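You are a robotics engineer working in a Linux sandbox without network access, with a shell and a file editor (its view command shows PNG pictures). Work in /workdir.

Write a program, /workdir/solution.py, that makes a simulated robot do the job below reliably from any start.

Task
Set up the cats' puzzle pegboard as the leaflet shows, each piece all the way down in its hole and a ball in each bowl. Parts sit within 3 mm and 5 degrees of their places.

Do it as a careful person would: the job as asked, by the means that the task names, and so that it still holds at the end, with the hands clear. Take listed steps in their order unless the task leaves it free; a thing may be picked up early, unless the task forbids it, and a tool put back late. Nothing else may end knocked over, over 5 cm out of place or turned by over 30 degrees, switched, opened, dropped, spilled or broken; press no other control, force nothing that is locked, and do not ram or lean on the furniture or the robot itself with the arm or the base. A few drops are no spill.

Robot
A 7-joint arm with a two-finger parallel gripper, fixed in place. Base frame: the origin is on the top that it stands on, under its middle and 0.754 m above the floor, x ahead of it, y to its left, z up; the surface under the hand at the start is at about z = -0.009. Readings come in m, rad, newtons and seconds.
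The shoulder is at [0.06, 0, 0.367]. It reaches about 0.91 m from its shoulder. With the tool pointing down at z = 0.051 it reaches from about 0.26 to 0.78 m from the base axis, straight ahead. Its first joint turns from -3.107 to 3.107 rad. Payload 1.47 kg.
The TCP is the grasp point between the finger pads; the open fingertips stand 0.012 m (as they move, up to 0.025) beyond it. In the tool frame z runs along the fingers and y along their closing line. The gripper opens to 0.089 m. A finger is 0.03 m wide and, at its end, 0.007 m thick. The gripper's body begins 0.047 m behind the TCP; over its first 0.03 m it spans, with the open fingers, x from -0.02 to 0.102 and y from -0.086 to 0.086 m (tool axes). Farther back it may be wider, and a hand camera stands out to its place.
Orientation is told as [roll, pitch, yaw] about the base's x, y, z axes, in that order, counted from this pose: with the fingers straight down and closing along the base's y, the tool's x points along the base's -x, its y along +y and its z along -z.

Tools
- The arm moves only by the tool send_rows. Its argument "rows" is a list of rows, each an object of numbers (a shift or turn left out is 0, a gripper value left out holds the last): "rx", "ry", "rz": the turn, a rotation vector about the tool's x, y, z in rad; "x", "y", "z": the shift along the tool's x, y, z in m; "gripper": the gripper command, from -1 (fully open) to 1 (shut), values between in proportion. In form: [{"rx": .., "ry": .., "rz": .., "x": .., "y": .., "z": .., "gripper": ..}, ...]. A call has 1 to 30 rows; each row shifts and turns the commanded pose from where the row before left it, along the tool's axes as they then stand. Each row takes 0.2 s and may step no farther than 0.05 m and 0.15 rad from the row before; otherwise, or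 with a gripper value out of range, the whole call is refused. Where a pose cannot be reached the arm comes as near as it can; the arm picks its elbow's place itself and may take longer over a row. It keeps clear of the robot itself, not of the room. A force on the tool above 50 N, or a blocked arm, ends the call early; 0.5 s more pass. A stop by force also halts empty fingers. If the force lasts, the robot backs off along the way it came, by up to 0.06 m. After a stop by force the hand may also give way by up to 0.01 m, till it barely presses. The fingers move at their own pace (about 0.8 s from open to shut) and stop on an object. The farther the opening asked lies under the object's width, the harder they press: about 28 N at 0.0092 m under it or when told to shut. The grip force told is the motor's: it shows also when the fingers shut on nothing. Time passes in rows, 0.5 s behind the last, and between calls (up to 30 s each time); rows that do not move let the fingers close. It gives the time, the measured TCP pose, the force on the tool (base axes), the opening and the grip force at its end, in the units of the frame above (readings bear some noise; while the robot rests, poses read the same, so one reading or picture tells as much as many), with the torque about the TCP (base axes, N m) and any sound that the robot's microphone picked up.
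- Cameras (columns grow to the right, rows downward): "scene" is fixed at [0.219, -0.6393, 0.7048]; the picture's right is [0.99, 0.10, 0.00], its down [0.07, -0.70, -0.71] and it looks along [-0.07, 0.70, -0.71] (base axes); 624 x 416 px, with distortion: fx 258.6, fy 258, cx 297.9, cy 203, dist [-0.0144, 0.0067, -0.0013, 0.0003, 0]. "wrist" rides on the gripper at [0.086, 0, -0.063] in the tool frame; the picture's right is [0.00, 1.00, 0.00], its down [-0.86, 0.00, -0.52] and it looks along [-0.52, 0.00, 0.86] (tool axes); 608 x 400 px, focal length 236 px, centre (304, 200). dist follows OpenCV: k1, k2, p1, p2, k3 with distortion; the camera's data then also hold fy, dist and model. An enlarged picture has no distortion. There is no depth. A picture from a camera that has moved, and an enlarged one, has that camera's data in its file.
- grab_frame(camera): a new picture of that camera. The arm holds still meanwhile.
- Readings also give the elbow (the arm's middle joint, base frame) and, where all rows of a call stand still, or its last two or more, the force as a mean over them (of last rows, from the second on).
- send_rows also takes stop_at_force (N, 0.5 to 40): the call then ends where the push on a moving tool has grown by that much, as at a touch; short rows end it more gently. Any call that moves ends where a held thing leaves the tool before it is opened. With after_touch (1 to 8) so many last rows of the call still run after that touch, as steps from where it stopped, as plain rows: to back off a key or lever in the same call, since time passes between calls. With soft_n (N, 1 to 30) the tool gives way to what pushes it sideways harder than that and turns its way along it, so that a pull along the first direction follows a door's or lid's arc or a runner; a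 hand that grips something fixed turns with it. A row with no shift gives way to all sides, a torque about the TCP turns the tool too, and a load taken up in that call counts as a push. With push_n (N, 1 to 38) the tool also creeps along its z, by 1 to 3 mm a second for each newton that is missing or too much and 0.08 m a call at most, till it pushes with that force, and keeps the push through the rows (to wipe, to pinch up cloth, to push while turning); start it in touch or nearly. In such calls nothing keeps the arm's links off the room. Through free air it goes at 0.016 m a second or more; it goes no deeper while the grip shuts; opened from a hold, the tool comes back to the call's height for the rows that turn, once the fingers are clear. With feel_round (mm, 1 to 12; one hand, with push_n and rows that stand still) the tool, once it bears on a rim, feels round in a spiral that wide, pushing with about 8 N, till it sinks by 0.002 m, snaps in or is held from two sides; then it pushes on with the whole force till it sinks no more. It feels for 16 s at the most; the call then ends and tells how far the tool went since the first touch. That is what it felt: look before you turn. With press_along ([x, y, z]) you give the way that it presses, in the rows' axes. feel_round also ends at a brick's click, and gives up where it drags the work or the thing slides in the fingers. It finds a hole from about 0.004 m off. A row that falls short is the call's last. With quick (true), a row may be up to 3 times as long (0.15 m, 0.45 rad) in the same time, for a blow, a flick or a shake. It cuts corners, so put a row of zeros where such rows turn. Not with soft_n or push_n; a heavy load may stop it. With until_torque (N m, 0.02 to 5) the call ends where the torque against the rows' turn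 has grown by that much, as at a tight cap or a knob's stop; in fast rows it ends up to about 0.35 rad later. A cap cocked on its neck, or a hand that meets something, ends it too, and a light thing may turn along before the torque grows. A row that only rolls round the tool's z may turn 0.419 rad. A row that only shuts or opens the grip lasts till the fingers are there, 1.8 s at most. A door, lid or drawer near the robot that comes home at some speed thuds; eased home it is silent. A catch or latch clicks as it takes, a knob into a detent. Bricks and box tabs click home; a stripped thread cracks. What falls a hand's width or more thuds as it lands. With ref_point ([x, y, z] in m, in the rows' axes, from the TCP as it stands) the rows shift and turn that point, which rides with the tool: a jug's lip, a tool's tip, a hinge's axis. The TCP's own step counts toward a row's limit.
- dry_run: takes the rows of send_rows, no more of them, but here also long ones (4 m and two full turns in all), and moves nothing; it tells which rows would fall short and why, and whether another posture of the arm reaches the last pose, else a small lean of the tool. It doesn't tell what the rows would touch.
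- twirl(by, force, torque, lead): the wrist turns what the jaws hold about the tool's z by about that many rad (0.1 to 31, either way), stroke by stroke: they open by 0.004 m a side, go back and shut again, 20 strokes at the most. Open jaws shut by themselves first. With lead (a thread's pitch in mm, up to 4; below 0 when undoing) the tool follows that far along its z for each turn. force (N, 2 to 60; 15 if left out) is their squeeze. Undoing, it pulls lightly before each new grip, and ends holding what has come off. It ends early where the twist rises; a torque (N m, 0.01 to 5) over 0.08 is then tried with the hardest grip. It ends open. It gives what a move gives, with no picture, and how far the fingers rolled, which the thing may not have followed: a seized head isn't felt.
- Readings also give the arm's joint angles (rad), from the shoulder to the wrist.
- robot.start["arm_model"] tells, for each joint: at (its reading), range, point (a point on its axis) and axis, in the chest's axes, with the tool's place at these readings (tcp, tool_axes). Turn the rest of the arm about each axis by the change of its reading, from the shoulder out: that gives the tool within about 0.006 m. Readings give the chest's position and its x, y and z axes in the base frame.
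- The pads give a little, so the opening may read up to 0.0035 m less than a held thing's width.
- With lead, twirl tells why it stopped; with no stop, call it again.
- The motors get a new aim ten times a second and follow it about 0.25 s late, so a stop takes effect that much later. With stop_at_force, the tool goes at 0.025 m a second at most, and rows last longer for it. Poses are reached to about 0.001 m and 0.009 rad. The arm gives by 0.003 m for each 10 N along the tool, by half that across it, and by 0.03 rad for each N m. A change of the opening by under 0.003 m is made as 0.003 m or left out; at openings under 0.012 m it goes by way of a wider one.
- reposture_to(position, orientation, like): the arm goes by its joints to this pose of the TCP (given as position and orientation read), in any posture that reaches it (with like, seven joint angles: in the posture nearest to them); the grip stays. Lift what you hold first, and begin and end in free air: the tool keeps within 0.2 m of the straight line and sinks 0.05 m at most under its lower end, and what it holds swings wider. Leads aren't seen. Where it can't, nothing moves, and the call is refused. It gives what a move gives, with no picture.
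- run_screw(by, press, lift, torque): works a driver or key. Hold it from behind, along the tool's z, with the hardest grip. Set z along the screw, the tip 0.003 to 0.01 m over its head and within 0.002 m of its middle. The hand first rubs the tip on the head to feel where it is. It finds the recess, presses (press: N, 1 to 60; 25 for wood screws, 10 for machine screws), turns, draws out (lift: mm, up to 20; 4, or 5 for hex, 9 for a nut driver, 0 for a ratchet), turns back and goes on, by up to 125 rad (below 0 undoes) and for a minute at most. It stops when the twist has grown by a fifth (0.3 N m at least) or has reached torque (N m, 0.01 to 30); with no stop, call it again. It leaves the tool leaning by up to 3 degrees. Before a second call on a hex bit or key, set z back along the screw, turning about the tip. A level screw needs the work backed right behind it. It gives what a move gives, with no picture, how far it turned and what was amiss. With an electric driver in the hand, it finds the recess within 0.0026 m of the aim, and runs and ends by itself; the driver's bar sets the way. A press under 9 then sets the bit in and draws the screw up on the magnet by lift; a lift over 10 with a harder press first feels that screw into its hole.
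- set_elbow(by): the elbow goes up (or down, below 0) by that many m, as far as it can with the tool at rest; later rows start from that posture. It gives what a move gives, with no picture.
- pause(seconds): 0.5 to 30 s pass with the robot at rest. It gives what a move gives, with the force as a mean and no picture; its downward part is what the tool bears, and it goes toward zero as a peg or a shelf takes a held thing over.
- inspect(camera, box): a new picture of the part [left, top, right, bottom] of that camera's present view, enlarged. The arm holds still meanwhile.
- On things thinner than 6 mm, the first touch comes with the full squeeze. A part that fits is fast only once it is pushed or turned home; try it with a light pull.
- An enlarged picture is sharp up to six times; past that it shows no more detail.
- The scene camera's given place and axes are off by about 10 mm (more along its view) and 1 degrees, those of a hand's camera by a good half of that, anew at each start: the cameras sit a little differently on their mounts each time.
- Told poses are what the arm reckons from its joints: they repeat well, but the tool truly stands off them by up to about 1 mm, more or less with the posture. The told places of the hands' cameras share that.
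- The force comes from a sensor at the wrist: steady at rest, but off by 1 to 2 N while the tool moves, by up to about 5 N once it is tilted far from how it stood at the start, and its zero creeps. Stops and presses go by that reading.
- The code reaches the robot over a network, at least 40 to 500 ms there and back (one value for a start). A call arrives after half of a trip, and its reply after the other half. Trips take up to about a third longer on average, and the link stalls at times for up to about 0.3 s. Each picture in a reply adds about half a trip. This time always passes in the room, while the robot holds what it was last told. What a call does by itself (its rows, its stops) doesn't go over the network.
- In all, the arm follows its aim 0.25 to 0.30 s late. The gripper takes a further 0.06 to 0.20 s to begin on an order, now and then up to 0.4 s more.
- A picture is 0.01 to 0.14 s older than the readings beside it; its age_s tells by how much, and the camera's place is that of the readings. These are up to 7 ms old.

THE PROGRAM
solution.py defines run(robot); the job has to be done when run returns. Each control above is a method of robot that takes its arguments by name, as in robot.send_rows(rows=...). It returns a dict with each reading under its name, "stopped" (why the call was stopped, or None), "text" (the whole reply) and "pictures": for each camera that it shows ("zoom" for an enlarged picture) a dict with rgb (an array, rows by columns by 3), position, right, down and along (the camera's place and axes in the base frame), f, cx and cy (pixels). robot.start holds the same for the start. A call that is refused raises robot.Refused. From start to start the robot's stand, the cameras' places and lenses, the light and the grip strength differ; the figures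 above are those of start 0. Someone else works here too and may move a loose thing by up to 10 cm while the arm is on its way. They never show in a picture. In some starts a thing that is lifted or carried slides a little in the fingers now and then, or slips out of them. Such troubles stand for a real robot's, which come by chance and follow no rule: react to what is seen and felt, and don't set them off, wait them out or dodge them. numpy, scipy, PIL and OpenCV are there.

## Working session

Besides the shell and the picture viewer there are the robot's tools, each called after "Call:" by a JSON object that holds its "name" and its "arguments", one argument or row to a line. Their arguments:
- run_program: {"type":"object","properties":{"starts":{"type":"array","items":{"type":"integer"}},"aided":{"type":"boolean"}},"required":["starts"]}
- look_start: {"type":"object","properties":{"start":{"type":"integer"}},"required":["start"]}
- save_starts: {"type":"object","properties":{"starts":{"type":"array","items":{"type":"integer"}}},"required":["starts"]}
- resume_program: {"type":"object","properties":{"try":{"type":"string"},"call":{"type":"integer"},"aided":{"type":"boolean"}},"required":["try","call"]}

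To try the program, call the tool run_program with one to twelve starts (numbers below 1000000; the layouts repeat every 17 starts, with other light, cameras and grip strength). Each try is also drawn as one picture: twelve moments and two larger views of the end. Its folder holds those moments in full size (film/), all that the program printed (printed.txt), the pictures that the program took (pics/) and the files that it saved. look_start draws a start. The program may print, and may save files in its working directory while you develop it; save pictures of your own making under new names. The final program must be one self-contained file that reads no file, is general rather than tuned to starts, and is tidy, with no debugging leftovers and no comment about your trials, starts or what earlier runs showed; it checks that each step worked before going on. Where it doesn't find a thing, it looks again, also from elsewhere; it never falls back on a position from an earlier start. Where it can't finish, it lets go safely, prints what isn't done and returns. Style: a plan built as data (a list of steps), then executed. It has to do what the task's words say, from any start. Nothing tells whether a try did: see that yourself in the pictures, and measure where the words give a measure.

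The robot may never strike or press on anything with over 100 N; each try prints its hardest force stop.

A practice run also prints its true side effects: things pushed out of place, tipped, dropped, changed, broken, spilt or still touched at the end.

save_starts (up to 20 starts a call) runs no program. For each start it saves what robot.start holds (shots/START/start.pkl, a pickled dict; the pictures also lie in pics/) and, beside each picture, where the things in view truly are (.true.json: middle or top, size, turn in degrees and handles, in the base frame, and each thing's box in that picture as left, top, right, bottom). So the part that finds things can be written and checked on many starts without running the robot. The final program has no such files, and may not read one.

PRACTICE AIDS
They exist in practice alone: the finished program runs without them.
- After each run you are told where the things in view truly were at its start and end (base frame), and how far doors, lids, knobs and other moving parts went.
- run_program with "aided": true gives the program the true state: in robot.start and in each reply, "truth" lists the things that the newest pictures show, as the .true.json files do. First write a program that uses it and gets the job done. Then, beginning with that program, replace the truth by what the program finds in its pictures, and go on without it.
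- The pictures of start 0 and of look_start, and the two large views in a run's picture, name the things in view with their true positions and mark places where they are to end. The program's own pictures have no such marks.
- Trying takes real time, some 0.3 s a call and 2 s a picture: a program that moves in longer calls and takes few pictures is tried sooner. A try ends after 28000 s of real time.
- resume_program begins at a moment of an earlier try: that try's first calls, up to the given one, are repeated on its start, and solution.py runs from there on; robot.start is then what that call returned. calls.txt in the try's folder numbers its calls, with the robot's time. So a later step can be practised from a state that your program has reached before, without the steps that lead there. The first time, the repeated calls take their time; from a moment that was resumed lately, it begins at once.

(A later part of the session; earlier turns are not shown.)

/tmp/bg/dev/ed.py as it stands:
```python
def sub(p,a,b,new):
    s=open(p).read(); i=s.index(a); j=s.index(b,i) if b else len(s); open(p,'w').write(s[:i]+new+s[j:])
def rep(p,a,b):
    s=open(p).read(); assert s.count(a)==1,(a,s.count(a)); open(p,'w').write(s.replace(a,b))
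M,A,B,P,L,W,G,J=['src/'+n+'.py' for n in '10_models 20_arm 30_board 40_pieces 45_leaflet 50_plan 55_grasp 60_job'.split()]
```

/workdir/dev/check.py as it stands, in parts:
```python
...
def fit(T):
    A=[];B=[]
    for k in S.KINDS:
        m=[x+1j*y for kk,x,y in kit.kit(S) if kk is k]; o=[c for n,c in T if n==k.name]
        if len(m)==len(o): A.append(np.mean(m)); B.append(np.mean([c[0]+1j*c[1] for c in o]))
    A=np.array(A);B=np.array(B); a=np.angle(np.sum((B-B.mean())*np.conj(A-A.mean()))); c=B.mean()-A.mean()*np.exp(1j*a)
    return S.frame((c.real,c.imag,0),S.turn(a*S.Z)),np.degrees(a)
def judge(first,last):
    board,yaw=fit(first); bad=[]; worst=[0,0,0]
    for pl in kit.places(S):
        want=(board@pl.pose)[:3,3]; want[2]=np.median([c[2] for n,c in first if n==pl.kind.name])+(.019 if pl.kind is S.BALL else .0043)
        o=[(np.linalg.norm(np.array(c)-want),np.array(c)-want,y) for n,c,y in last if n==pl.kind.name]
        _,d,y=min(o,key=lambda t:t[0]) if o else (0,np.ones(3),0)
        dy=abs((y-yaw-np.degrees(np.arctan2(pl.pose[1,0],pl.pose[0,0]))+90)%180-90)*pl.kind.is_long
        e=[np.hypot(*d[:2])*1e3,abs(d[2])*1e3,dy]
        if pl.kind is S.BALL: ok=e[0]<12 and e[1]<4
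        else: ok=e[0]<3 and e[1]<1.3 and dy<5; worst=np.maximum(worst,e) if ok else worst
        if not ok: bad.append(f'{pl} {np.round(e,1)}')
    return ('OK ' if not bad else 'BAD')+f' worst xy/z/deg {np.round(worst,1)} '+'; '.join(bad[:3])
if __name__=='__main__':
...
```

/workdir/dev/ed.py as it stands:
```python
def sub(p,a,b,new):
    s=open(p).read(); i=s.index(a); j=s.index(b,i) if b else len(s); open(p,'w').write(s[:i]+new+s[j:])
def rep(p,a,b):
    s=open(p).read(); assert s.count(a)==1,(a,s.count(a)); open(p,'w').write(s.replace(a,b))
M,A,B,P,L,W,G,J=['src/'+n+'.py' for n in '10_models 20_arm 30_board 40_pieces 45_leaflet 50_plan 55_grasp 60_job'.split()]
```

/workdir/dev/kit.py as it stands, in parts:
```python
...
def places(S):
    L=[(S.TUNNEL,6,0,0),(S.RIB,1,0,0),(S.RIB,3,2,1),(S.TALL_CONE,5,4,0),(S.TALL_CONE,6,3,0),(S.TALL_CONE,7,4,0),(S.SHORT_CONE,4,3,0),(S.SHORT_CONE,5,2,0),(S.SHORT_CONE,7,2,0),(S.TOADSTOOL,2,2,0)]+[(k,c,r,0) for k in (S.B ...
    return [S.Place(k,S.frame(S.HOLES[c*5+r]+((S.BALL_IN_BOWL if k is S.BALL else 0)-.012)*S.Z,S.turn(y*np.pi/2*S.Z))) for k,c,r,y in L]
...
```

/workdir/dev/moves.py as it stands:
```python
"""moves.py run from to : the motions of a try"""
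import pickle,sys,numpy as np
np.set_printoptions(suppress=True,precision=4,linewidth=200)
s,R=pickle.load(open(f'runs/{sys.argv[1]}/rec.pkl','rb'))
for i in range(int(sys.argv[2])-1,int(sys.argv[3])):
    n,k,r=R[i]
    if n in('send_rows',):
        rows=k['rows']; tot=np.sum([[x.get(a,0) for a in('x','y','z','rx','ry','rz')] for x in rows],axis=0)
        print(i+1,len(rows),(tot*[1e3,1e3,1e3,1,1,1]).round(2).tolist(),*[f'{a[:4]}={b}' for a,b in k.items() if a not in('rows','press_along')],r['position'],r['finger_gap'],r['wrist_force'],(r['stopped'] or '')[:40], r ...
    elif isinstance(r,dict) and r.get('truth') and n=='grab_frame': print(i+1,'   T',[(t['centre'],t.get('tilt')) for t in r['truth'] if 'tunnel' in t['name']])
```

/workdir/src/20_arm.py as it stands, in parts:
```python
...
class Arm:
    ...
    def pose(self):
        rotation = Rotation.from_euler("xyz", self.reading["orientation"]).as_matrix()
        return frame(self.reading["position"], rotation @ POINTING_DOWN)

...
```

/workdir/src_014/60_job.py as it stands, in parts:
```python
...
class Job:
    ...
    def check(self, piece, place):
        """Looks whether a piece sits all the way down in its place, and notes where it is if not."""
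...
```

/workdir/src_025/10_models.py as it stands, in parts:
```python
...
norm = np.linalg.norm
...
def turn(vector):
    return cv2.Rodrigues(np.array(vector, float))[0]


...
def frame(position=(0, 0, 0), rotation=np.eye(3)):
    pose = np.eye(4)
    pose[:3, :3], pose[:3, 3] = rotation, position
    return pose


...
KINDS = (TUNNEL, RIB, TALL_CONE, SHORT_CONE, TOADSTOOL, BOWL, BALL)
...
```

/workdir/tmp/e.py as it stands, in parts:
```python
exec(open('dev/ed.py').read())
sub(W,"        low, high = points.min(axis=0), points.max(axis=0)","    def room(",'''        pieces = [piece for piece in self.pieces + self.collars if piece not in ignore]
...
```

Call:
{"name": "run_program", "arguments": {
  "starts": [171,314,362,306,203,366,319,202,356,368],
  "aided": true
}}

```text
start 171: the program ran to its end; ended at 719 s after 492 calls; force stops 0; side effects: none; picture: runs/034_start171/film.png
truly, at the start (base frame, m): wavy rib middle [0.547, 0.086, 0.028], turned -129.0 degrees; wavy rib middle [0.192, -0.347, 0.028], turned -129.0 degrees; short cone middle [0.076, -0.173, 0.03], turned -129.0 degrees; short cone middle [0.038, -0.22, 0.03], turned -129.0 degrees; short cone middle [0.0, -0.266, 0.03], turned -129.0 degrees; paw bowl middle [0.46, 0.09, 0.031], turned -129.0 degrees; paw bowl middle [0.474, 0.178, 0.031], turned -129.0 degrees; paw bowl middle [0.557, 0.208, 0.031], turned -129.0 degrees; arched tunnel middle [0.142, -0.305, 0.038], turned -129.0 degrees; tall cone middle [0.124, -0.213, 0.042], turned -129.0 degrees; tall cone middle [0.086, -0.26, 0.042], turned -129.0 degrees; tall cone middle [0.048, -0.306, 0.042], turned -129.0 degrees; toadstool peg middle [0.4, 0.136, 0.038], turned -129.0 degrees; rattle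 ball middle [0.373, 0.197, 0.024], turned -129.0 degrees; rattle ball middle [0.412, 0.245, 0.024], turned -129.0 degrees; rattle ball middle [0.452, 0.293, 0.024], turned -129.0 degrees
truly, at the end (base frame, m): wavy rib middle [0.328, 0.031, 0.032], turned -129.0 degrees; wavy rib middle [0.34, -0.081, 0.032], turned -39.0 degrees; short cone middle [0.238, -0.205, 0.034], turned 148.0 degrees; short cone middle [0.289, -0.143, 0.034], turned -126.0 degrees; short cone middle [0.346, -0.138, 0.034], turned -113.0 degrees; paw bowl middle [0.416, 0.012, 0.035], turned -140.0 degrees; paw bowl middle [0.478, -0.039, 0.035], turned -158.0 degrees; paw bowl middle [0.427, -0.101, 0.035], turned -167.0 degrees; arched tunnel middle [0.202, -0.124, 0.042], turned 51.0 degrees; tall cone middle [0.3, -0.256, 0.046], turned -163.0 degrees; tall cone middle [0.295, -0.2, 0.046], turned -71.0 degrees; tall cone middle [0.351, -0.194, 0.046], turned -86.0 degrees; toadstool peg middle [0.365, -0.05, 0.042], turned -115.0 degrees; rattle ball middle [0.416, 0.012, 0.043], turned -159.0 degrees; rattle ball middle [0.478, -0.039, 0.043], turned -168.0 degrees; rattle ball middle [0.427, -0.101, 0.043], turned 179.0 degrees
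[109] PRINT The wavy rib: the fingers met something on their way to it.
[492] PRINT All 16 pieces sit where the leaflet shows them.

start 314: the program ran to its end; ended at 758 s after 437 calls; force stops 0; side effects: none; picture: runs/034_start314/film.png
truly, at the start (base frame, m): wavy rib middle [0.4, 0.291, 0.021], turned -98.0 degrees; wavy rib middle [0.319, -0.263, 0.021], turned -98.0 degrees; short cone middle [0.13, -0.175, 0.023], turned -98.0 degrees; short cone middle [0.121, -0.234, 0.023], turned -98.0 degrees; short cone middle [0.112, -0.293, 0.023], turned -98.0 degrees; paw bowl middle [0.324, 0.25, 0.024], turned -98.0 degrees; paw bowl middle [0.29, 0.331, 0.024], turned -98.0 degrees; paw bowl middle [0.346, 0.4, 0.024], turned -98.0 degrees; arched tunnel middle [0.255, -0.254, 0.031], turned -98.0 degrees; tall cone middle [0.192, -0.184, 0.035], turned -98.0 degrees; tall cone middle [0.183, -0.243, 0.035], turned -98.0 degrees; tall cone middle [0.175, -0.303, 0.035], turned -98.0 degrees; toadstool peg middle [0.249, 0.258, 0.031], turned -98.0 degrees; rattle ball middle [0.194, 0.296, 0.017], turned -98.0 degrees; rattle ball middle [0.203, 0.357, 0.017], turned -98.0 degrees; rattle ball middle [0.212, 0.419, 0.017], turned -98.0 degrees
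truly, at the end (base frame, m): wavy rib middle [0.241, 0.135, 0.025], turned 80.0 degrees; wavy rib middle [0.306, 0.042, 0.025], turned -10.0 degrees; short cone middle [0.277, -0.116, 0.027], turned 17.0 degrees; short cone middle [0.291, -0.037, 0.027], turned 28.0 degrees; short cone middle [0.338, -0.004, 0.027], turned -79.0 degrees; paw bowl middle [0.327, 0.16, 0.028], turned -111.0 degrees; paw bowl middle [0.406, 0.146, 0.028], turned -130.0 degrees; paw bowl middle [0.392, 0.067, 0.028], turned -141.0 degrees; arched tunnel middle [0.206, -0.061, 0.035], turned -100.0 degrees; tall cone middle [0.356, -0.13, 0.039], turned -68.0 degrees; tall cone middle [0.37, -0.051, 0.039], turned -30.0 degrees; tall cone middle [0.324, -0.083, 0.039], turned -62.0 degrees; toadstool peg middle [0.313, 0.081, 0.035], turned -74.0 degrees; rattle ball middle [0.392, 0.067, 0.036], turned -154.0 degrees; rattle ball middle [0.406, 0.146, 0.036], turned -135.0 degrees; rattle ball middle [0.327, 0.16, 0.036], turned 176.0 degrees
[437] PRINT All 16 pieces sit where the leaflet shows them.

start 362: the program ran to its end; ended at 921 s after 525 calls; force stops 0; side effects: none; picture: runs/034_start362/film.png
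truly, at the start (base frame, m): wavy rib middle [0.549, -0.026, 0.029], turned -139.0 degrees; wavy rib middle [0.126, -0.393, 0.029], turned -139.0 degrees; short cone middle [0.04, -0.203, 0.031], turned -139.0 degrees; short cone middle [-0.005, -0.242, 0.031], turned -139.0 degrees; short cone middle [-0.05, -0.281, 0.031], turned -139.0 degrees; paw bowl middle [0.464, -0.007, 0.032], turned -139.0 degrees; paw bowl middle [0.492, 0.077, 0.032], turned -139.0 degrees; paw bowl middle [0.579, 0.093, 0.032], turned -139.0 degrees; arched tunnel middle [0.084, -0.344, 0.039], turned -139.0 degrees; tall cone middle [0.082, -0.25, 0.043], turned -139.0 degrees; tall cone middle [0.037, -0.29, 0.043], turned -139.0 degrees; tall cone middle [-0.009, -0.329, 0.043], turned -139.0 degrees; toadstool peg middle [0.412, 0.048, 0.039], turned -139.0 degrees; rattle ball middle [0.396, 0.113, 0.025], turned -139.0 degrees; rattle ball middle [0.442, 0.153, 0.025], turned -139.0 degrees; rattle ball middle [0.489, 0.194, 0.025], turned -139.0 degrees
truly, at the end (base frame, m): wavy rib middle [0.328, -0.04, 0.033], turned -142.0 degrees; wavy rib middle [0.314, -0.152, 0.033], turned -52.0 degrees; short cone middle [0.187, -0.249, 0.035], turned 13.0 degrees; short cone middle [0.306, -0.207, 0.035], turned -150.0 degrees; short cone middle [0.25, -0.201, 0.035], turned -75.0 degrees; paw bowl middle [0.409, -0.078, 0.036], turned -151.0 degrees; paw bowl middle [0.395, -0.191, 0.036], turned -179.0 degrees; paw bowl middle [0.458, -0.142, 0.036], turned -168.0 degrees; arched tunnel middle [0.17, -0.162, 0.043], turned 38.0 degrees; tall cone middle [0.236, -0.312, 0.047], turned -99.0 degrees; tall cone middle [0.243, -0.256, 0.047], turned -113.0 degrees; tall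 cone middle [0.299, -0.264, 0.047], turned -85.0 degrees; toadstool peg middle [0.345, -0.127, 0.043], turned -111.0 degrees; rattle ball middle [0.409, -0.078, 0.044], turned -169.0 degrees; rattle ball middle [0.395, -0.191, 0.044], turned 165.0 degrees; rattle ball middle [0.458, -0.142, 0.044], turned 177.0 degrees
[525] PRINT All 16 pieces sit where the leaflet shows them.

start 306: the program ran to its end; ended at 661 s after 488 calls; force stops 0; side effects: none; picture: runs/034_start306/film.png
truly, at the start (base frame, m): wavy rib middle [0.549, 0.051, 0.027], turned -132.0 degrees; wavy rib middle [0.176, -0.367, 0.027], turned -132.0 degrees; short cone middle [0.067, -0.189, 0.029], turned -132.0 degrees; short cone middle [0.027, -0.234, 0.029], turned -132.0 degrees; short cone middle [-0.013, -0.278, 0.029], turned -132.0 degrees; paw bowl middle [0.462, 0.059, 0.03], turned -132.0 degrees; paw bowl middle [0.479, 0.146, 0.03], turned -132.0 degrees; paw bowl middle [0.563, 0.173, 0.03], turned -132.0 degrees; arched tunnel middle [0.127, -0.323, 0.037], turned -132.0 degrees; tall cone middle [0.114, -0.231, 0.041], turned -132.0 degrees; tall cone middle [0.074, -0.275, 0.041], turned -132.0 degrees; tall cone middle [0.034, -0.32, 0.041], turned -132.0 degrees; toadstool peg middle [0.404, 0.107, 0.037], turned -132.0 degrees; rattle ball middle [0.379, 0.169, 0.023], turned -132.0 degrees; rattle ball middle [0.42, 0.215, 0.023], turned -132.0 degrees; rattle ball middle [0.461, 0.262, 0.023], turned -132.0 degrees
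truly, at the end (base frame, m): wavy rib middle [0.328, 0.011, 0.032], turned -134.0 degrees; wavy rib middle [0.33, -0.102, 0.032], turned -44.0 degrees; short cone middle [0.218, -0.217, 0.034], turned -38.0 degrees; short cone middle [0.274, -0.16, 0.034], turned -55.0 degrees; short cone middle [0.331, -0.158, 0.034], turned -132.0 degrees; paw bowl middle [0.415, -0.129, 0.035], turned -160.0 degrees; paw bowl middle [0.414, -0.016, 0.035], turned -153.0 degrees; paw bowl middle [0.471, -0.072, 0.035], turned -160.0 degrees; arched tunnel middle [0.189, -0.132, 0.042], turned 46.0 degrees; tall cone middle [0.275, -0.272, 0.046], turned -107.0 degrees; tall cone middle [0.331, -0.215, 0.046], turned -69.0 degrees; tall cone middle [0.275, -0.216, 0.046], turned -98.0 degrees; toadstool peg middle [0.358, -0.073, 0.042], turned -117.0 degrees; rattle ball middle [0.414, -0.016, 0.042], turned -161.0 degrees; rattle ball middle [0.471, -0.072, 0.042], turned 164.0 degrees; rattle ball middle [0.415, -0.129, 0.042], turned 175.0 degrees
[488] PRINT All 16 pieces sit where the leaflet shows them.

start 203: the program ran to its end; ended at 713 s after 469 calls; force stops 0; side effects: none; picture: runs/034_start203/film.png
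truly, at the start (base frame, m): wavy rib middle [0.482, 0.083, 0.028], turned -121.0 degrees; wavy rib middle [0.195, -0.398, 0.028], turned -121.0 degrees; short cone middle [0.054, -0.244, 0.03], turned -121.0 degrees; short cone middle [0.023, -0.296, 0.03], turned -121.0 degrees; short cone middle [-0.007, -0.347, 0.03], turned -121.0 degrees; paw bowl middle [0.395, 0.074, 0.031], turned -121.0 degrees; paw bowl middle [0.395, 0.163, 0.031], turned -121.0 degrees; paw bowl middle [0.473, 0.205, 0.031], turned -121.0 degrees; arched tunnel middle [0.139, -0.365, 0.038], turned -121.0 degrees; tall cone middle [0.108, -0.276, 0.042], turned -121.0 degrees; tall cone middle [0.078, -0.328, 0.042], turned -121.0 degrees; tall cone middle [0.047, -0.379, 0.042], turned -121.0 degrees; toadstool peg middle [0.329, 0.11, 0.038], turned -121.0 degrees; rattle ball middle [0.293, 0.167, 0.025], turned -121.0 degrees; rattle ball middle [0.325, 0.22, 0.025], turned -121.0 degrees; rattle ball middle [0.356, 0.273, 0.025], turned -121.0 degrees
truly, at the end (base frame, m): wavy rib middle [0.273, 0.005, 0.033], turned -122.0 degrees; wavy rib middle [0.299, -0.106, 0.033], turned -32.0 degrees; short cone middle [0.214, -0.241, 0.035], turned -74.0 degrees; short cone middle [0.256, -0.173, 0.035], turned -50.0 degrees; short cone middle [0.312, -0.161, 0.035], turned -113.0 degrees; paw bowl middle [0.362, -0.004, 0.036], turned -134.0 degrees; paw bowl middle [0.388, -0.114, 0.036], turned -151.0 degrees; paw bowl middle [0.43, -0.046, 0.036], turned -154.0 degrees; arched tunnel middle [0.168, -0.165, 0.043], turned 58.0 degrees; tall cone middle [0.269, -0.228, 0.047], turned -73.0 degrees; tall cone middle [0.324, -0.216, 0.047], turned -51.0 degrees; tall cone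 middle [0.282, -0.284, 0.047], turned -97.0 degrees; toadstool peg middle [0.319, -0.072, 0.043], turned -99.0 degrees; rattle ball middle [0.362, -0.004, 0.044], turned -114.0 degrees; rattle ball middle [0.43, -0.046, 0.044], turned -167.0 degrees; rattle ball middle [0.388, -0.114, 0.044], turned 175.0 degrees
[469] PRINT All 16 pieces sit where the leaflet shows them.

start 366: the program ran to its end; ended at 1126 s after 601 calls; force stops 0; side effects: none; picture: runs/034_start366/film.png
truly, at the start (base frame, m): wavy rib middle [0.532, 0.112, 0.02], turned -124.0 degrees; wavy rib middle [0.22, -0.353, 0.02], turned -124.0 degrees; short cone middle [0.087, -0.191, 0.022], turned -124.0 degrees; short cone middle [0.054, -0.241, 0.022], turned -124.0 degrees; short cone middle [0.02, -0.291, 0.022], turned -124.0 degrees; paw bowl middle [0.445, 0.108, 0.023], turned -124.0 degrees; paw bowl middle [0.45, 0.196, 0.023], turned -124.0 degrees; paw bowl middle [0.53, 0.234, 0.023], turned -124.0 degrees; arched tunnel middle [0.166, -0.316, 0.03], turned -124.0 degrees; tall cone middle [0.139, -0.226, 0.034], turned -124.0 degrees; tall cone middle [0.106, -0.276, 0.034], turned -124.0 degrees; tall cone middle [0.073, -0.326, 0.034], turned -124.0 degrees; toadstool peg middle [0.381, 0.148, 0.03], turned -124.0 degrees; rattle ball middle [0.348, 0.206, 0.016], turned -124.0 degrees; rattle ball middle [0.382, 0.257, 0.016], turned -124.0 degrees; rattle ball middle [0.417, 0.309, 0.016], turned -124.0 degrees
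truly, at the end (base frame, m): wavy rib middle [0.316, 0.041, 0.025], turned -125.0 degrees; wavy rib middle [0.335, -0.07, 0.025], turned -35.0 degrees; short cone middle [0.243, -0.201, 0.027], turned -61.0 degrees; short cone middle [0.289, -0.135, 0.027], turned -65.0 degrees; short cone middle [0.345, -0.127, 0.027], turned -94.0 degrees; paw bowl middle [0.405, 0.028, 0.028], turned -135.0 degrees; paw bowl middle [0.47, -0.019, 0.028], turned -153.0 degrees; paw bowl middle [0.423, -0.084, 0.028], turned -162.0 degrees; arched tunnel middle [0.2, -0.122, 0.035], turned -125.0 degrees; tall cone middle [0.355, -0.182, 0.039], turned -69.0 degrees; tall cone middle [0.308, -0.248, 0.039], turned -89.0 degrees; tall cone middle [0.298, -0.192, 0.039], turned -60.0 degrees; toadstool peg middle [0.358, -0.038, 0.035], turned -96.0 degrees; rattle ball middle [0.405, 0.028, 0.036], turned -159.0 degrees; rattle ball middle [0.47, -0.019, 0.036], turned -162.0 degrees; rattle ball middle [0.423, -0.084, 0.036], turned -178.0 degrees
[214] PRINT The arched tunnel: it is not in the fingers.
[266] PRINT The arched tunnel: it is not where it was seen.
[601] PRINT All 16 pieces sit where the leaflet shows them.

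start 319: the program ran to its end; ended at 965 s after 632 calls; force stops 0; side effects: none; picture: runs/034_start319/film.png
truly, at the start (base frame, m): wavy rib middle [0.467, 0.069, 0.023], turned -120.0 degrees; wavy rib middle [0.185, -0.415, 0.023], turned -120.0 degrees; short cone middle [0.042, -0.262, 0.025], turned -120.0 degrees; short cone middle [0.012, -0.314, 0.025], turned -120.0 degrees; short cone middle [-0.018, -0.366, 0.025], turned -120.0 degrees; paw bowl middle [0.38, 0.059, 0.026], turned -120.0 degrees; paw bowl middle [0.38, 0.148, 0.026], turned -120.0 degrees; paw bowl middle [0.457, 0.191, 0.026], turned -120.0 degrees; arched tunnel middle [0.129, -0.382, 0.033], turned -120.0 degrees; tall cone middle [0.097, -0.294, 0.037], turned -120.0 degrees; tall cone middle [0.067, -0.346, 0.037], turned -120.0 degrees; tall cone middle [0.036, -0.397, 0.037], turned -120.0 degrees; toadstool peg middle [0.314, 0.095, 0.033], turned -120.0 degrees; rattle ball middle [0.277, 0.151, 0.019], turned -120.0 degrees; rattle ball middle [0.309, 0.204, 0.019], turned -120.0 degrees; rattle ball middle [0.34, 0.258, 0.019], turned -120.0 degrees
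truly, at the end (base frame, m): wavy rib middle [0.266, -0.017, 0.028], turned -124.0 degrees; wavy rib middle [0.288, -0.129, 0.028], turned -34.0 degrees; short cone middle [0.298, -0.184, 0.03], turned -78.0 degrees; short cone middle [0.197, -0.261, 0.03], turned -41.0 degrees; short cone middle [0.242, -0.195, 0.03], turned -65.0 degrees; paw bowl middle [0.421, -0.075, 0.031], turned -142.0 degrees; paw bowl middle [0.355, -0.029, 0.031], turned -151.0 degrees; paw bowl middle [0.376, -0.14, 0.031], turned -155.0 degrees; arched tunnel middle [0.153, -0.183, 0.038], turned -124.0 degrees; tall cone middle [0.308, -0.24, 0.042], turned -98.0 degrees; tall cone middle [0.263, -0.305, 0.042], turned -89.0 degrees; tall cone middle [0.253, -0.25, 0.042], turned -78.0 degrees; toadstool peg middle [0.309, -0.095, 0.038], turned -87.0 degrees; rattle ball middle [0.376, -0.14, 0.038], turned -178.0 degrees; rattle ball middle [0.355, -0.029, 0.038], turned -133.0 degrees; rattle ball middle [0.421, -0.075, 0.038], turned 124.0 degrees
[632] PRINT All 16 pieces sit where the leaflet shows them.

start 202: the program ran to its end; ended at 862 s after 481 calls; force stops 0; side effects: none; picture: runs/034_start202/film.png
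truly, at the start (base frame, m): wavy rib middle [0.563, -0.029, 0.022], turned -140.0 degrees; wavy rib middle [0.132, -0.386, 0.022], turned -140.0 degrees; short cone middle [0.05, -0.194, 0.024], turned -140.0 degrees; short cone middle [0.004, -0.232, 0.024], turned -140.0 degrees; short cone middle [-0.042, -0.27, 0.024], turned -140.0 degrees; paw bowl middle [0.478, -0.008, 0.025], turned -140.0 degrees; paw bowl middle [0.508, 0.075, 0.025], turned -140.0 degrees; paw bowl middle [0.595, 0.089, 0.025], turned -140.0 degrees; arched tunnel middle [0.09, -0.336, 0.032], turned -140.0 degrees; tall cone middle [0.09, -0.242, 0.036], turned -140.0 degrees; tall cone middle [0.044, -0.281, 0.036], turned -140.0 degrees; tall cone middle [-0.002, -0.319, 0.036], turned -140.0 degrees; toadstool peg middle [0.428, 0.047, 0.032], turned -140.0 degrees; rattle ball middle [0.413, 0.113, 0.018], turned -140.0 degrees; rattle ball middle [0.461, 0.152, 0.018], turned -140.0 degrees; rattle ball middle [0.508, 0.192, 0.018], turned -140.0 degrees
truly, at the end (base frame, m): wavy rib middle [0.342, -0.039, 0.026], turned -144.0 degrees; wavy rib middle [0.325, -0.151, 0.026], turned -54.0 degrees; short cone middle [0.196, -0.246, 0.028], turned -94.0 degrees; short cone middle [0.261, -0.198, 0.028], turned -81.0 degrees; short cone middle [0.317, -0.207, 0.028], turned -113.0 degrees; paw bowl middle [0.421, -0.08, 0.029], turned -152.0 degrees; paw bowl middle [0.404, -0.192, 0.029], turned -178.0 degrees; paw bowl middle [0.469, -0.145, 0.029], turned -168.0 degrees; arched tunnel middle [0.181, -0.158, 0.036], turned 36.0 degrees; tall cone middle [0.244, -0.31, 0.04], turned -132.0 degrees; tall cone middle [0.252, -0.254, 0.04], turned -68.0 degrees; tall cone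 middle [0.308, -0.263, 0.04], turned -85.0 degrees; toadstool peg middle [0.357, -0.127, 0.036], turned -126.0 degrees; rattle ball middle [0.421, -0.08, 0.037], turned 161.0 degrees; rattle ball middle [0.469, -0.145, 0.037], turned -172.0 degrees; rattle ball middle [0.404, -0.192, 0.037], turned 179.0 degrees
[481] PRINT All 16 pieces sit where the leaflet shows them.

start 356: the program ran to its end; ended at 699 s after 462 calls; force stops 0; side effects: none; picture: runs/034_start356/film.png
truly, at the start (base frame, m): wavy rib middle [0.495, -0.669, 0.019], turned 149.0 degrees; wavy rib middle [0.014, -0.383, 0.019], turned 149.0 degrees; short cone middle [0.168, -0.242, 0.021], turned 149.0 degrees; short cone middle [0.116, -0.211, 0.021], turned 149.0 degrees; short cone middle [0.065, -0.18, 0.021], turned 149.0 degrees; paw bowl middle [0.486, -0.583, 0.022], turned 149.0 degrees; paw bowl middle [0.575, -0.583, 0.022], turned 149.0 degrees; paw bowl middle [0.617, -0.66, 0.022], turned 149.0 degrees; arched tunnel middle [0.047, -0.327, 0.029], turned 149.0 degrees; tall cone middle [0.136, -0.296, 0.033], turned 149.0 degrees; tall cone middle [0.084, -0.265, 0.033], turned 149.0 degrees; tall cone middle [0.033, -0.234, 0.033], turned 149.0 degrees; toadstool peg middle [0.522, -0.517, 0.029], turned 149.0 degrees; rattle ball middle [0.579, -0.48, 0.015], turned 149.0 degrees; rattle ball middle [0.632, -0.512, 0.015], turned 149.0 degrees; rattle ball middle [0.685, -0.544, 0.015], turned 149.0 degrees
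truly, at the end (base frame, m): wavy rib middle [0.324, -0.451, 0.023], turned 59.0 degrees; wavy rib middle [0.433, -0.423, 0.023], turned 149.0 degrees; short cone middle [0.268, -0.465, 0.025], turned -165.0 degrees; short cone middle [0.255, -0.411, 0.025], turned 159.0 degrees; short cone middle [0.186, -0.369, 0.025], turned -179.0 degrees; paw bowl middle [0.426, -0.512, 0.026], turned 149.0 degrees; paw bowl middle [0.385, -0.581, 0.026], turned 137.0 degrees; paw bowl middle [0.317, -0.541, 0.026], turned 149.0 degrees; arched tunnel middle [0.261, -0.321, 0.033], turned 149.0 degrees; tall cone middle [0.214, -0.479, 0.037], turned 167.0 degrees; tall cone middle [0.2, -0.424, 0.037], turned 132.0 degrees; tall cone middle [0.145, -0.438, 0.037], turned 151.0 degrees; toadstool peg middle [0.357, -0.472, 0.033], turned 170.0 degrees; rattle ball middle [0.426, -0.512, 0.034], turned -164.0 degrees; rattle ball middle [0.385, -0.581, 0.034], turned -78.0 degrees; rattle ball middle [0.317, -0.541, 0.034], turned 113.0 degrees
[259] PRINT The short cone: the fingers met something on their way to it.
[278] PRINT The short cone: the fingers met something on their way to it.
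[462] PRINT All 16 pieces sit where the leaflet shows them.

start 368: the program ran to its end; ended at 665 s after 498 calls; force stops 0; side effects: none; picture: runs/034_start368/film.png
truly, at the start (base frame, m): wavy rib middle [0.406, 0.139, 0.02], turned -101.0 degrees; wavy rib middle [0.302, -0.411, 0.02], turned -101.0 degrees; short cone middle [0.117, -0.315, 0.022], turned -101.0 degrees; short cone middle [0.106, -0.374, 0.022], turned -101.0 degrees; short cone middle [0.095, -0.433, 0.022], turned -101.0 degrees; paw bowl middle [0.328, 0.101, 0.023], turned -101.0 degrees; paw bowl middle [0.298, 0.184, 0.023], turned -101.0 degrees; paw bowl middle [0.356, 0.25, 0.023], turned -101.0 degrees; arched tunnel middle [0.238, -0.399, 0.03], turned -101.0 degrees; tall cone middle [0.179, -0.327, 0.034], turned -101.0 degrees; tall cone middle [0.168, -0.386, 0.034], turned -101.0 degrees; tall cone middle [0.156, -0.445, 0.034], turned -101.0 degrees; toadstool peg middle [0.254, 0.112, 0.03], turned -101.0 degrees; rattle ball middle [0.2, 0.153, 0.016], turned -101.0 degrees; rattle ball middle [0.212, 0.214, 0.016], turned -101.0 degrees; rattle ball middle [0.223, 0.275, 0.016], turned -101.0 degrees
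truly, at the end (base frame, m): wavy rib middle [0.197, -0.004, 0.024], turned -101.0 degrees; wavy rib middle [0.26, -0.098, 0.024], turned -11.0 degrees; short cone middle [0.292, -0.145, 0.026], turned -83.0 degrees; short cone middle [0.246, -0.176, 0.026], turned -77.0 degrees; short cone middle [0.231, -0.256, 0.026], turned -12.0 degrees; paw bowl middle [0.346, -0.073, 0.027], turned -106.0 degrees; paw bowl middle [0.282, 0.02, 0.027], turned 167.0 degrees; paw bowl middle [0.361, 0.005, 0.027], turned -140.0 degrees; arched tunnel middle [0.159, -0.201, 0.034], turned -101.0 degrees; tall cone middle [0.277, -0.223, 0.038], turned -63.0 degrees; tall cone middle [0.309, -0.27, 0.038], turned -59.0 degrees; tall cone middle [0.324, -0.191, 0.038], turned -60.0 degrees; toadstool peg middle [0.267, -0.059, 0.034], turned -176.0 degrees; rattle ball middle [0.346, -0.073, 0.035], turned -133.0 degrees; rattle ball middle [0.282, 0.02, 0.035], turned 131.0 degrees; rattle ball middle [0.361, 0.005, 0.035], turned -168.0 degrees
[498] PRINT All 16 pieces sit where the leaflet shows them.
```

```bash
cd /workdir && python - <<'E'
exec(open('dev/ed.py').read())
rep('dev/check.py','''def judge(first,last):
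    board,yaw=fit(first); bad=[]; worst=[0,0,0]
''','''def endfit(T):
    A=[];B=[]
    for k in S.KINDS[:-1]:
        m=[p.pose[0,3]+1j*p.pose[1,3] for p in kit.places(S) if p.kind is k]; o=[t[1] for t in T if t[0]==k.name]
        if len(m)==len(o): A.append(np.mean(m)); B.append(np.mean([c[0]+1j*c[1] for c in o]))
    A=np.array(A);B=np.array(B); a=np.angle(np.sum((B-B.mean())*np.conj(A-A.mean()))); c=B.mean()-A.mean()*np.exp(1j*a)
    return S.frame((c.real,c.imag,0),S.turn(a*S.Z)),np.degrees(a)
def judge(first,last):
    b0,y0=fit(first); board,yaw=endfit(last); bad=[]; worst=[0,0,0]
''')
rep('dev/check.py',"f' worst xy/z/deg","f' board {S.norm((board-b0)[:3,3])*1e3:.1f}mm {yaw-y0:.1f}deg worst xy/z/deg")
E
python dev/check.py 034; for n in 171 314 362 306 203 366 319 202; do echo "== $n"; grep "haul\|board off\|board moved\|PRINT The\|forget\|\] short" runs/034_start$n/log.txt | sed 's/haul \[[^]]*\]/haul/; s/None//' | cut -c1-100 | tr -s ' ' | tr '\n' ' '; echo; done
```

```text
171 L1 OK  board 46.0mm 0.2deg worst xy/z/deg [0.7 0.3 0.2]  calls 492 setbacks 1 transfers 18 short 1
202 L15 OK  board 41.1mm -3.2deg worst xy/z/deg [0.8 0.3 0.4]  calls 481 setbacks 0 transfers 17 short 1
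203 L16 OK  board 39.1mm -1.1deg worst xy/z/deg [0.9 0.7 0.1]  calls 469 setbacks 0 transfers 17 short 0
306 L0 OK  board 37.8mm -2.6deg worst xy/z/deg [0.8 0.7 0.3]  calls 488 setbacks 0 transfers 18 short 0
314 L8 OK  board 41.9mm -2.0deg worst xy/z/deg [0.7 0.3 0.4]  calls 437 setbacks 0 transfers 17 short 0
319 L13 OK  board 42.7mm -4.0deg worst xy/z/deg [1.1 0.7 0.2]  calls 632 setbacks 0 transfers 22 short 0
356 L16 OK  board 0.8mm -0.0deg worst xy/z/deg [0.9 0.3 0.2]  calls 462 setbacks 2 transfers 18 short 3
362 L5 OK  board 39.6mm -3.4deg worst xy/z/deg [0.9 0.3 0.4]  calls 525 setbacks 0 transfers 18 short 0
366 L9 OK  board 38.0mm -1.4deg worst xy/z/deg [0.9 0.7 0.3]  calls 601 setbacks 2 transfers 22 short 0
368 L11 OK  board 0.4mm 0.1deg worst xy/z/deg [1.  0.3 0.4]  calls 498 setbacks 0 transfers 16 short 0
== 171
[107] short 38.3 0.004 stopped in row 8: the arm was blocked (arm near the robot's body); the comman [109] PRINT The wavy rib: the fingers met something on their way to it. [113] board off goal 42.0 [122] haul [ 28.5 -25. 1.2] [-5.1 3.4 -2.3]  [123] haul [ 28.7 -24.9 1.1] [-12.7 6.8 5.9]  [124] haul [ 35.3 -28.3 1.6] [-8.8 3.6 3.5]  [125] haul [ 35. -28.1 1.3] [-2.9 -0.6 0.7]  [134] board moved [-0.8 0.2 0. ] 0.005 [134] board off goal 1.9 [161] board moved [ 0.8 -2.2 0. ] 0.009 
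== 314
[100] haul [34.6 -5.1 0.9] [-6.4 0.9 -3.4]  [101] haul [34.9 -5.3 0.6] [-15.7 4.5 5.2]  [102] haul [44.2 -6.4 0.6] [-13.9 2.8 5. ]  [103] haul [43.7 -6.1 0.4] [-1.4 -2.3 0. ]  [111] board moved [-2.6 0.1 0. ] 0.036 [111] board off goal 0.4 
== 362
[89] haul [ 24.7 -26.9 1.3] [-4.5 5.4 -1.1]  [90] haul [ 24.8 -27.3 0.9] [-7.9 14.4 3.5]  [91] haul [ 29.9 -33.8 1.4] [-4.7 9.9 -0.2]  [92] haul [ 29.7 -33.4 0.8] [-3.2 -3.3 -0.7]  [100] board moved [-4.7 3.4 0. ] 0.066 [103] board off goal 3.1 [375] board moved [-0.2 -1.5 0. ] 0.001 [461] board moved [1. 1.1 0. ] 0.0 
== 306
[130] haul [ 25.2 -22.3 1.2] [-9.4 8. 4.9]  [131] haul [ 31.3 -27.8 1.7] [-8.8 9.6 5.2]  [132] haul [ 31.4 -27.8 1.6] [-9.3 8.5 2.8]  [133] haul [ 31.3 -27.7 0.7] [-2.3 -1. -0.5]  [141] board moved [-3.1 2.6 0. ] 0.044 [141] board off goal 4.3 
== 203
[121] haul [ 27.9 -17.4 2.2] [-10.9 8.1 3.6]  [122] haul [ 37.6 -22.5 3.4] [-9.2 4.3 3.2]  [123] haul [ 37.5 -22.5 3.3] [-7.4 2.7 0.7]  [124] haul [ 37.1 -21.9 3.9] [-1.2 0.5 -2.6]  [132] board moved [-1. 0.5 0. ] 0.025 [132] board off goal 0.1 [170] board moved [-1. 5.3 0. ] 0.007 
== 366
[93] haul [ 29.6 -19.8 0.4] [-5.5 4.4 -1.5]  [94] haul [ 34.9 -23.5 0.6] [-5.5 4.1 -0.9]  [95] haul [ 34.8 -23.5 0.5] [-7. 4.4 3. ]  [96] haul [ 34.5 -23.1 0.4] [-1.9 -1.9 0.8]  [104] board moved [-1.7 1.3 0. ] 0.026 [104] board off goal 2.5 [129] forget arched tunnel [ 0.203 -0.122 0.035] [212] forget arched tunnel [ 0.201 -0.122 0.047] [214] PRINT The arched tunnel: it is not in the fingers. [218] board moved [-3.2 -0. 0. ] 0.001 [266] PRINT The arched tunnel: it is not where it was seen. [446] board moved [ 1.1 -0.5 0. ] 0.001 
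== 319
[190] haul [ 28.6 -15.8 1.4] [-14.5 6. 6.3]  [191] haul [ 36.5 -20.5 2.3] [-15.2 8.2 5.9]  [192] haul [ 41.3 -24.7 2.5] [-5.4 3.5 -2.2]  [193] haul [ 41.1 -24.4 2.1] [-2.9 1. 0.3]  [201] board moved [-5.2 2.2 0. ] 0.071 [201] forget rattle ball [0.277 0.15 0.02 ] [204] board off goal 1.2 [236] forget rattle ball [0.277 0.15 0.02 ] [469] forget rattle ball [0.277 0.15 0.02 ] [565] forget rattle ball [0.277 0.15 0.02 ] 
== 202
[110] haul [ 21.3 -26.9 1.7] [-5. 5.7 -0.4]  [111] haul [ 21.8 -27.3 1.5] [-13. 12.5 5.8]  [112] haul [ 29.6 -34.9 1.2] [-9.6 11. 5.4]  [113] haul [ 29.2 -34.9 0.4] [-2.8 0.5 1.1]  [121] board moved [-3.1 3.5 0. ] 0.059 [124] board off goal 1.4 [177] short 5.4 0.017  
```

```bash
cd /workdir && cat > dev/lg.sh <<'E'
#!/bin/bash
awk -F'[][]' -v a=$2 -v b=$3 '$2>=a && $2<=b' runs/$1/log.txt | grep -v "calibrate\|\] dry\|refused\|\] any" | cut -c1-${4:-200} | tr -s ' '
E
chmod +x dev/lg.sh; dev/lg.sh 034_start356 248 302; python dev/moves.py 034_start356 253 259 | grep -v " T "; echo;  dev/lg.sh 034_start171 100 125; python dev/moves.py 034_start171 104 109| grep -v " T "
```

```text
[251] transfer short cone cost [0.35 0.24 0. ] pick [-1.54 0.18 0.04 0. 0. 0. ] drop [-1.24 0.39 0.05 0. 0. 0. ]
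[256] measure short cone 1.0 [-0.1 -0.8 0. ] 0.0 h 1.5 | err [ 0.2 -0.8 1.1] tilt 0/0
[257] >> 401.8 ["out of reach, approached as far as the arm can: row 5 (row 5: the arm would meet the robot's body; short by 0."]
[257] short 60.3 0.003 None
[259] PRINT The short cone: the fingers met something on their way to it.
[270] transfer short cone cost [0.35 0.25 0. ] pick [-1.54 0.18 0.04 0. 0. 0.26] drop [-1.24 0.39 0.05 0. 0. 0. ]
[275] measure short cone 1.0 [0.2 0.1 0. ] 0.0 h 1.7 | err [ 0.4 -0.7 1.1] tilt 0/0
[276] >> 425.7 ["out of reach, approached as far as the arm can: row 4 (row 4: the arm would meet the robot's body; short by 0."]
[276] short 61.6 0.003 None
[278] PRINT The short cone: the fingers met something on their way to it.
[283] transfer short cone cost [0.64 0.04 0.01] pick [-1.54 0.18 0.04 -0. 0.17 0. ] drop [-1.24 0.39 0.05 -0.05 0.17 0.26]
[288] measure short cone 1.0 [-0.2 -0.2 0. ] 0.0 h 1.1 | err [ 0.2 -0.9 1.1] tilt 0/0
[291] gripped 0.0217 0.022 27.9 [0.6 1.06 0.17] [0.1 0.3 0.2]
[296] sight [-1.2 0. -0.6] [ 0. 0.8 -0. ] 0.98 | err [0.6 0.3 0.8] tilt 1/0
[300] at [-0.2 0.1 11.1 0. ] [0.6 1.2 0.2]
[301] >> 469.7 ['the tool went since the first touch: [-0.0006, 0.0012, -0.0111]', 'stopped in row 3: it sank and bears again, or is held from two sides; the commanded pose is now the measured o']
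253 12 [-123.14, 125.32, 270.83, 0.0, 0.0, 0.48] [0.0669, -0.2066, 0.1085] 0.0307 [0.1, 0.7, -0.1]  
254 4 [0.0, 0.0, 0.0, 0.0, 0.0, 0.0] [0.0669, -0.2068, 0.1087] 0.0375 [0.3, 0.7, -0.2]  
257 16 [-26.4, 0.11, 68.12, 0.0, 0.0, -0.0] stop=7 [0.0666, -0.2033, 0.097] 0.0375 [0.2, 0.6, 0.1]  
258 2 [4.0, -0.02, -0.01, 0.0, 0.0, 0.0] stop=8 [0.0668, -0.2072, 0.0971] 0.0375 [0.2, 0.7, 0.0]  
259 2 [-0.04, 0.73, -12.07, 0.0, 0.0, -0.0] [0.0655, -0.2066, 0.1084] 0.0375 [0.3, 0.8, -0.2]  

[100] measure wavy rib 0.96 [-0.6 -0.1 0. ] 0.0 h -0.5 | err [-1. -0.4 -0.1] tilt 0/0
[100] rests [-0.4 -0. -0.1] board [-0.2 -0.1 0.1]
[101] transfer wavy rib cost [0.29 0. 0. ] pick [-0.2 0.24 0.06 -0. -0. -0.42] drop [-0.27 0.28 0.06 -0. -0. -0.35]
[106] measure wavy rib 0.94 [-0.5 0. 0.1] 0.001 h -0.0 | err [-1.3 -0.3 -0.1] tilt 0/0
[107] >> 177.4 ["stopped in row 8: the arm was blocked (arm near the robot's body); the commanded pose is now the measured one"]
[107] short 38.3 0.004 stopped in row 8: the arm was blocked (arm near the robot's body); the commanded pose is now the measured one
[109] PRINT The wavy rib: the fingers met something on their way to it.
[113] board off goal 42.0
[114] transfer wavy rib cost [0.29 0.04 0.04] pick [-0.22 0.26 0.06 0. 0. 2.74] drop [-0.28 0.29 0.06 0. 0. 2.81]
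[119] measure wavy rib 0.94 [0.4 0.5 0. ] 0.001 h -0.2 | err [-0.9 0.2 -0.1] tilt 0/0
[121] gripped 0.0181 0.0181 27.1 [ 0. 1.17 -0.16] [ 0.1 0. -0.1]
[122] haul [ 32.5 -26.6 0. ] [ 28.5 -25. 1.2] [-5.1 3.4 -2.3] None
[123] haul [ 36.5 -28.3 0. ] [ 28.7 -24.9 1.1] [-12.7 6.8 5.9] None
[124] haul [ 40.2 -30. 0. ] [ 35.3 -28.3 1.6] [-8.8 3.6 3.5] None
[125] haul [ 35.3 -28.3 0. ] [ 35. -28.1 1.3] [-2.9 -0.6 0.7] None
104 4 [0.0, 0.0, 0.0, 0.0, 0.0, 0.0] [0.2961, -0.0469, 0.1179] 0.034 [-0.3, -0.3, -0.2]  
107 14 [-0.36, 0.25, 60.43, -0.0, -0.0, -0.0] stop=7 [0.2965, -0.047, 0.0954] 0.034 [-0.3, -0.4, -0.3] stopped in row 8: the arm was blocked (a 
108 2 [3.65, -1.63, -0.01, 0.0, 0.0, 0.0] stop=8 [0.3004, -0.0476, 0.0954] 0.034 [-0.2, -0.4, -0.4]  
109 3 [-2.83, 1.14, -22.13, 0.0, 0.0, 0.0] [0.2974, -0.0475, 0.1176] 0.034 [-0.4, -0.3, -0.5]  
```

```bash
cd /workdir && dev/lg.sh 034_start203 140 170 170; echo; dev/lg.sh 034_start366 105 300 150 | grep -v "gripped\|>>"
```

```text
[143] transfer arched tunnel cost [0.17 0.01 0.05] pick [-1.34 0.37 0.07 0. 0. -0.77] drop [-1.04 0.2 0.07 0. 0. 2.04]
[148] measure arched tunnel 0.99 [ 0.2 -0.4 -0. ] 0.001 h -0.7 | err [-0.4 -0.7 0.7] tilt 0/0
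[150] gripped 0.0395 0.04 28.5 [-0.46 -0.49 -0.06] [ 0.3 0.3 -0.3]
[156] sight [-1.4 0.7 -4.2] [ 0.1 4.3 -0.1] 0.99 | err [-0.6 -0.3 -1.1] tilt 5/3
[159] at [-0.6 -0.4 8.2 0. ] [-1. -0.2 0. ]
[160] >> 251.3 ["out of reach, approached as far as the arm can: row 3 (row 3: the arm can't take that pose from this posture; ", 'the tool went since the first touch: [-
[162] sight [-1. 0.2 4.8] [1.1 2. 1.1] 0.95 | err [-0.3 -0.2 -0.5] tilt 2/1
[162] at [-1.1 -1. 0.8 0. ] [-0.39 0.07 7.07]
[166] measure arched tunnel 0.99 [-0.9 4.7 0. ] 0.005 h -0.9 | err [-0. 0.2 -0.3] tilt 0/0
[166] rests [ 0.2 -0.1 -0.1] board [-1.2 4.8 0.1]
[170] board moved [-1. 5.3 0. ] 0.007

[105] transfer arched tunnel cost [0. 0.01 0.05] pick [-1.25 0.33 0.06 0. 0. -0.91] drop [-0.71 0.19 0.06 0. 0. 1.66]
[110] measure arched tunnel 0.98 [ 0.2 -0.5 0. ] 0.001 h -1.0 | err [ 0.1 -1.1 0.6] tilt 0/0
[119] sight [-0.7 0.8 -1.1] [ 0.2 1. -0.4] 0.99 | err [-0.3 -0.4 -0.3] tilt 1/0
[121] at [ 1. 0.2 12.5 0. ] [ 0.2 -0.3 -0.1]
[124] sight [1.3 1.5 6.4] [0.3 0.8 0.3] 0.44 | err [ 6.4 -3.1 -5.3] tilt 6/28
[124] sight [-1.1 2. 9.4] [-0.3 -5.4 0.3] 0.43 | err [ 4.8 -4.9 -2.3] tilt 8/28
[124] sight [-1. 1.9 8.2] [1.8 6.7 2.2] 0.42 | err [ 4.8 -4.8 -3.5] tilt 10/28
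[124] sight [1.9 2.2 9.1] [0.3 9.3 0.1] 0.46 | err [ 6.3 -2.4 -2.5] tilt 11/28
[124] sight [-1.4 1.5 5.9] [ 1.5 -9.5 2.7] 0.42 | err [ 4.8 -5.3 -5.8] tilt 12/28
[124] sight [-13. 0.9 18.2] [ 1.2 48.5 0.8] 0.35 | err [ -0.8 -15.6 6.3] tilt 49/28
[124] sight [11.1 2. -2.9] [ 1.5 -49. 1.8] 0.31 | err [ 11.1 5.6 -14.5] tilt 50/28
[124] sight [-13.1 -0.2 21.9] [-0.2 62.8 1.7] 0.24 | err [ 0.3 -16.6 9.9] tilt 63/28
[125] turned in 0.092
[125] at [-4.5 2.4 -0.6 0. ] [ 3.3 -1.6 7.1]
[125] at [-4.5 2.4 -0.6 0. ] [ 3.3 -1.6 7.1]
[129] measure arched tunnel 0.57 [-6.9 -3.7 0.6] 0.208 h -6.9 | err [-13. 2.1 -2.4] tilt 12/90
[129] forget arched tunnel [ 0.203 -0.122 0.035]
[129] rests [ 0.4 -0.3 0.1] board [-0.4 0.3 -0.1]
[147] found arched tunnel [0.91 0.89 0.83 0.81] | err [ 0.2 -0.3 -0.9] tilt 90/90
[148] transfer arched tunnel cost [3.02 0.03 1.05] pick [-0.8 0.22 0.06 -0. 0.01 -2.13] drop [-0.91 0.38 0.05 0.88 0.27 -0.44]
[154] measure arched tunnel 0.94 [-0.3 -0.8 0.2] 0.024 h -2.3 | err [-0. -1. 0.6] tilt 90/90
[161] sight [-1.3 1.3 0.7] [-0.6 -0.6 0.2] 0.94 | err [0.3 1.6 0.4] tilt 38/38
[161] holes 1
[167] measure arched tunnel 0.94 [ 0.5 -6. 0.1] 0.043 h -2.0 | err [-0.7 -3.9 1.9] tilt 35/35
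[167] holes 0
[168] transfer arched tunnel cost [0.12 0.43 0.15] pick [-0.87 0.35 0.06 -0.58 -0.15 0.27] drop [-0.71 0.19 0.07 0. 0. 1.66]
[173] measure arched tunnel 0.98 [ 1.2 3.8 -0.2] 0.016 h -1.7 | err [0.7 0.1 1.5] tilt 35/35
[181] sight [-1.5 -0.3 -2.5] [0.2 0.5 0.2] 0.99 | err [-0. -0.7 -1.3] tilt 1/0
[183] at [ 0.5 1.3 11.3 0. ] [ 0.2 -0.4 0.2]
[186] sight [-0.3 0.9 3.4] [ 0.8 -4.2 1.8] 0.57 | err [ 2.5 -3.1 -2.1] tilt 4/9
[186] sight [0.2 4. 4.5] [8.6 1.2 0.5] 0.98 | err [ 0.2 -0.9 -1. ] tilt 9/9
[186] at [-11.3 7. 11.8 0. ] [-1.22 0.07 8.52]
[191] at [ 0.1 0.2 12.3 0. ] [-0.2 -0.5 -0.6]
[194] sight [-1.6 0.7 2.5] [ 2.9 10.6 4.2] 0.83 | err [ 2.6 -1.9 -2.5] tilt 13/8
[195] turned in 0.232
[195] at [ 3.3 -4.3 8.3 0. ] [10.9 4.3 5.2]
[198] sight [-1.9 3. 1.8] [5.4 3.8 1.5] 0.77 | err [ 2.9 -3.6 -2.9] tilt 12/14
[198] sight [2.4 5.8 2.6] [10.3 15.3 -1.1] 0.78 | err [ 3.3 1.5 -2.5] tilt 25/14
[198] sight [0.5 4.8 2.9] [8.8 9.2 0.3] 0.88 | err [ 3. -0.6 -2.1] tilt 19/14
[199] turned in 0.328
[199] at [-2.1 -3.1 9.1 0. ] [7.5 2.4 6.4]
[200] setback it has slid too far in the fingers
[201] other drop [ 0.203 -0.122 0.035] [-0.65 0.19 0.06 -0.37 0.36 -1.64]
[206] sight [0.1 2.2 0.3] [ 4.4 0.7 -3.6] 0.93 | err [-1.7 -1.8 -0.5] tilt 5/13
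[211] at [ 2.2 -1.1 18.2 0. ] [0.9 1.2 1.1]
[212] setback it is not in the fingers
[212] forget arched tunnel [ 0.201 -0.122 0.047]
[214] PRINT The arched tunnel: it is not in the fingers.
[218] board moved [-3.2 -0. 0. ] 0.001
[239] found arched tunnel [0.9 0.88 0.88 0.85] | err [ 0.3 -0.4 -0.7] tilt 90/90
[240] transfer arched tunnel cost [3.02 0.06 1.07] pick [-0.86 0.18 0.06 0. 0. -0.37] drop [-0.96 0.33 0.05 0.87 0.31 -2.06]
[245] measure arched tunnel 0.9 [-0.1 -0.8 0.7] 0.017 h -2.3 | err [ 0.3 -1. 0.3] tilt 90/90
[252] sight [-1.6 -1. 0.8] [ 0.3 -0.5 -0. ] 0.94 | err [ 1.9 -0.1 -0.8] tilt 37/37
[252] holes 3
[258] measure arched tunnel 0.95 [-5.6 -3.7 0.2] 0.032 h -2.4 | err [-3.7 -2.5 1.7] tilt 35/36
[261] transfer arched tunnel cost [0.19 0.45 0.18] pick [-0.88 0.35 0.06 -0.63 0.02 0.2 ] drop [-0.7 0.18 0.07 -0.17 -0.01 1.65]
[266] measure arched tunnel 0.96 [ 4.9 2. -0.1] 0.02 h -2.1 | err [ 1.4 -0.3 1.4] tilt 36/36
[266] PRINT The arched tunnel: it is not where it was seen.
[271] transfer arched tunnel cost [0.18 0.48 0.26] pick [-0.86 0.35 0.06 -0.61 -0.15 3.39] drop [-0.72 0.19 0.08 0. 0. -1.47]
[277] measure arched tunnel 0.96 [-1.6 2.5 1. ] 0.033 h -2.5 | err [0.5 1.6 2.4] tilt 36/36
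[285] other drop [ 0.2 -0.122 0.035] [-0.72 0.19 0.08 -0. -0. -1.47]
[290] other drop [ 0.2 -0.122 0.035] [-0.72 0.19 0.08 0. 0. 1.67]
[294] sight [-1.4 -0.3 -3.5] [-0.4 3.1 0. ] 0.96 | err [-0.2 -0.3 -0.6] tilt 3/2
[296] at [-0.2 -0.2 -0.1 0. ] [ 0.4 -0.2 -0.9]
[296] at [-0.2 -0.2 -0.1 0. ] [ 0.4 -0.2 -0.9]
[300] measure arched tunnel 0.99 [-0.6 -0.1 0. ] 0.0 h -1.0 | err [-0. 0.1 -0.4] tilt 0/0
[300] rests [0.1 0.3 0.1] board [-0.7 -0.4 -0.1]
```

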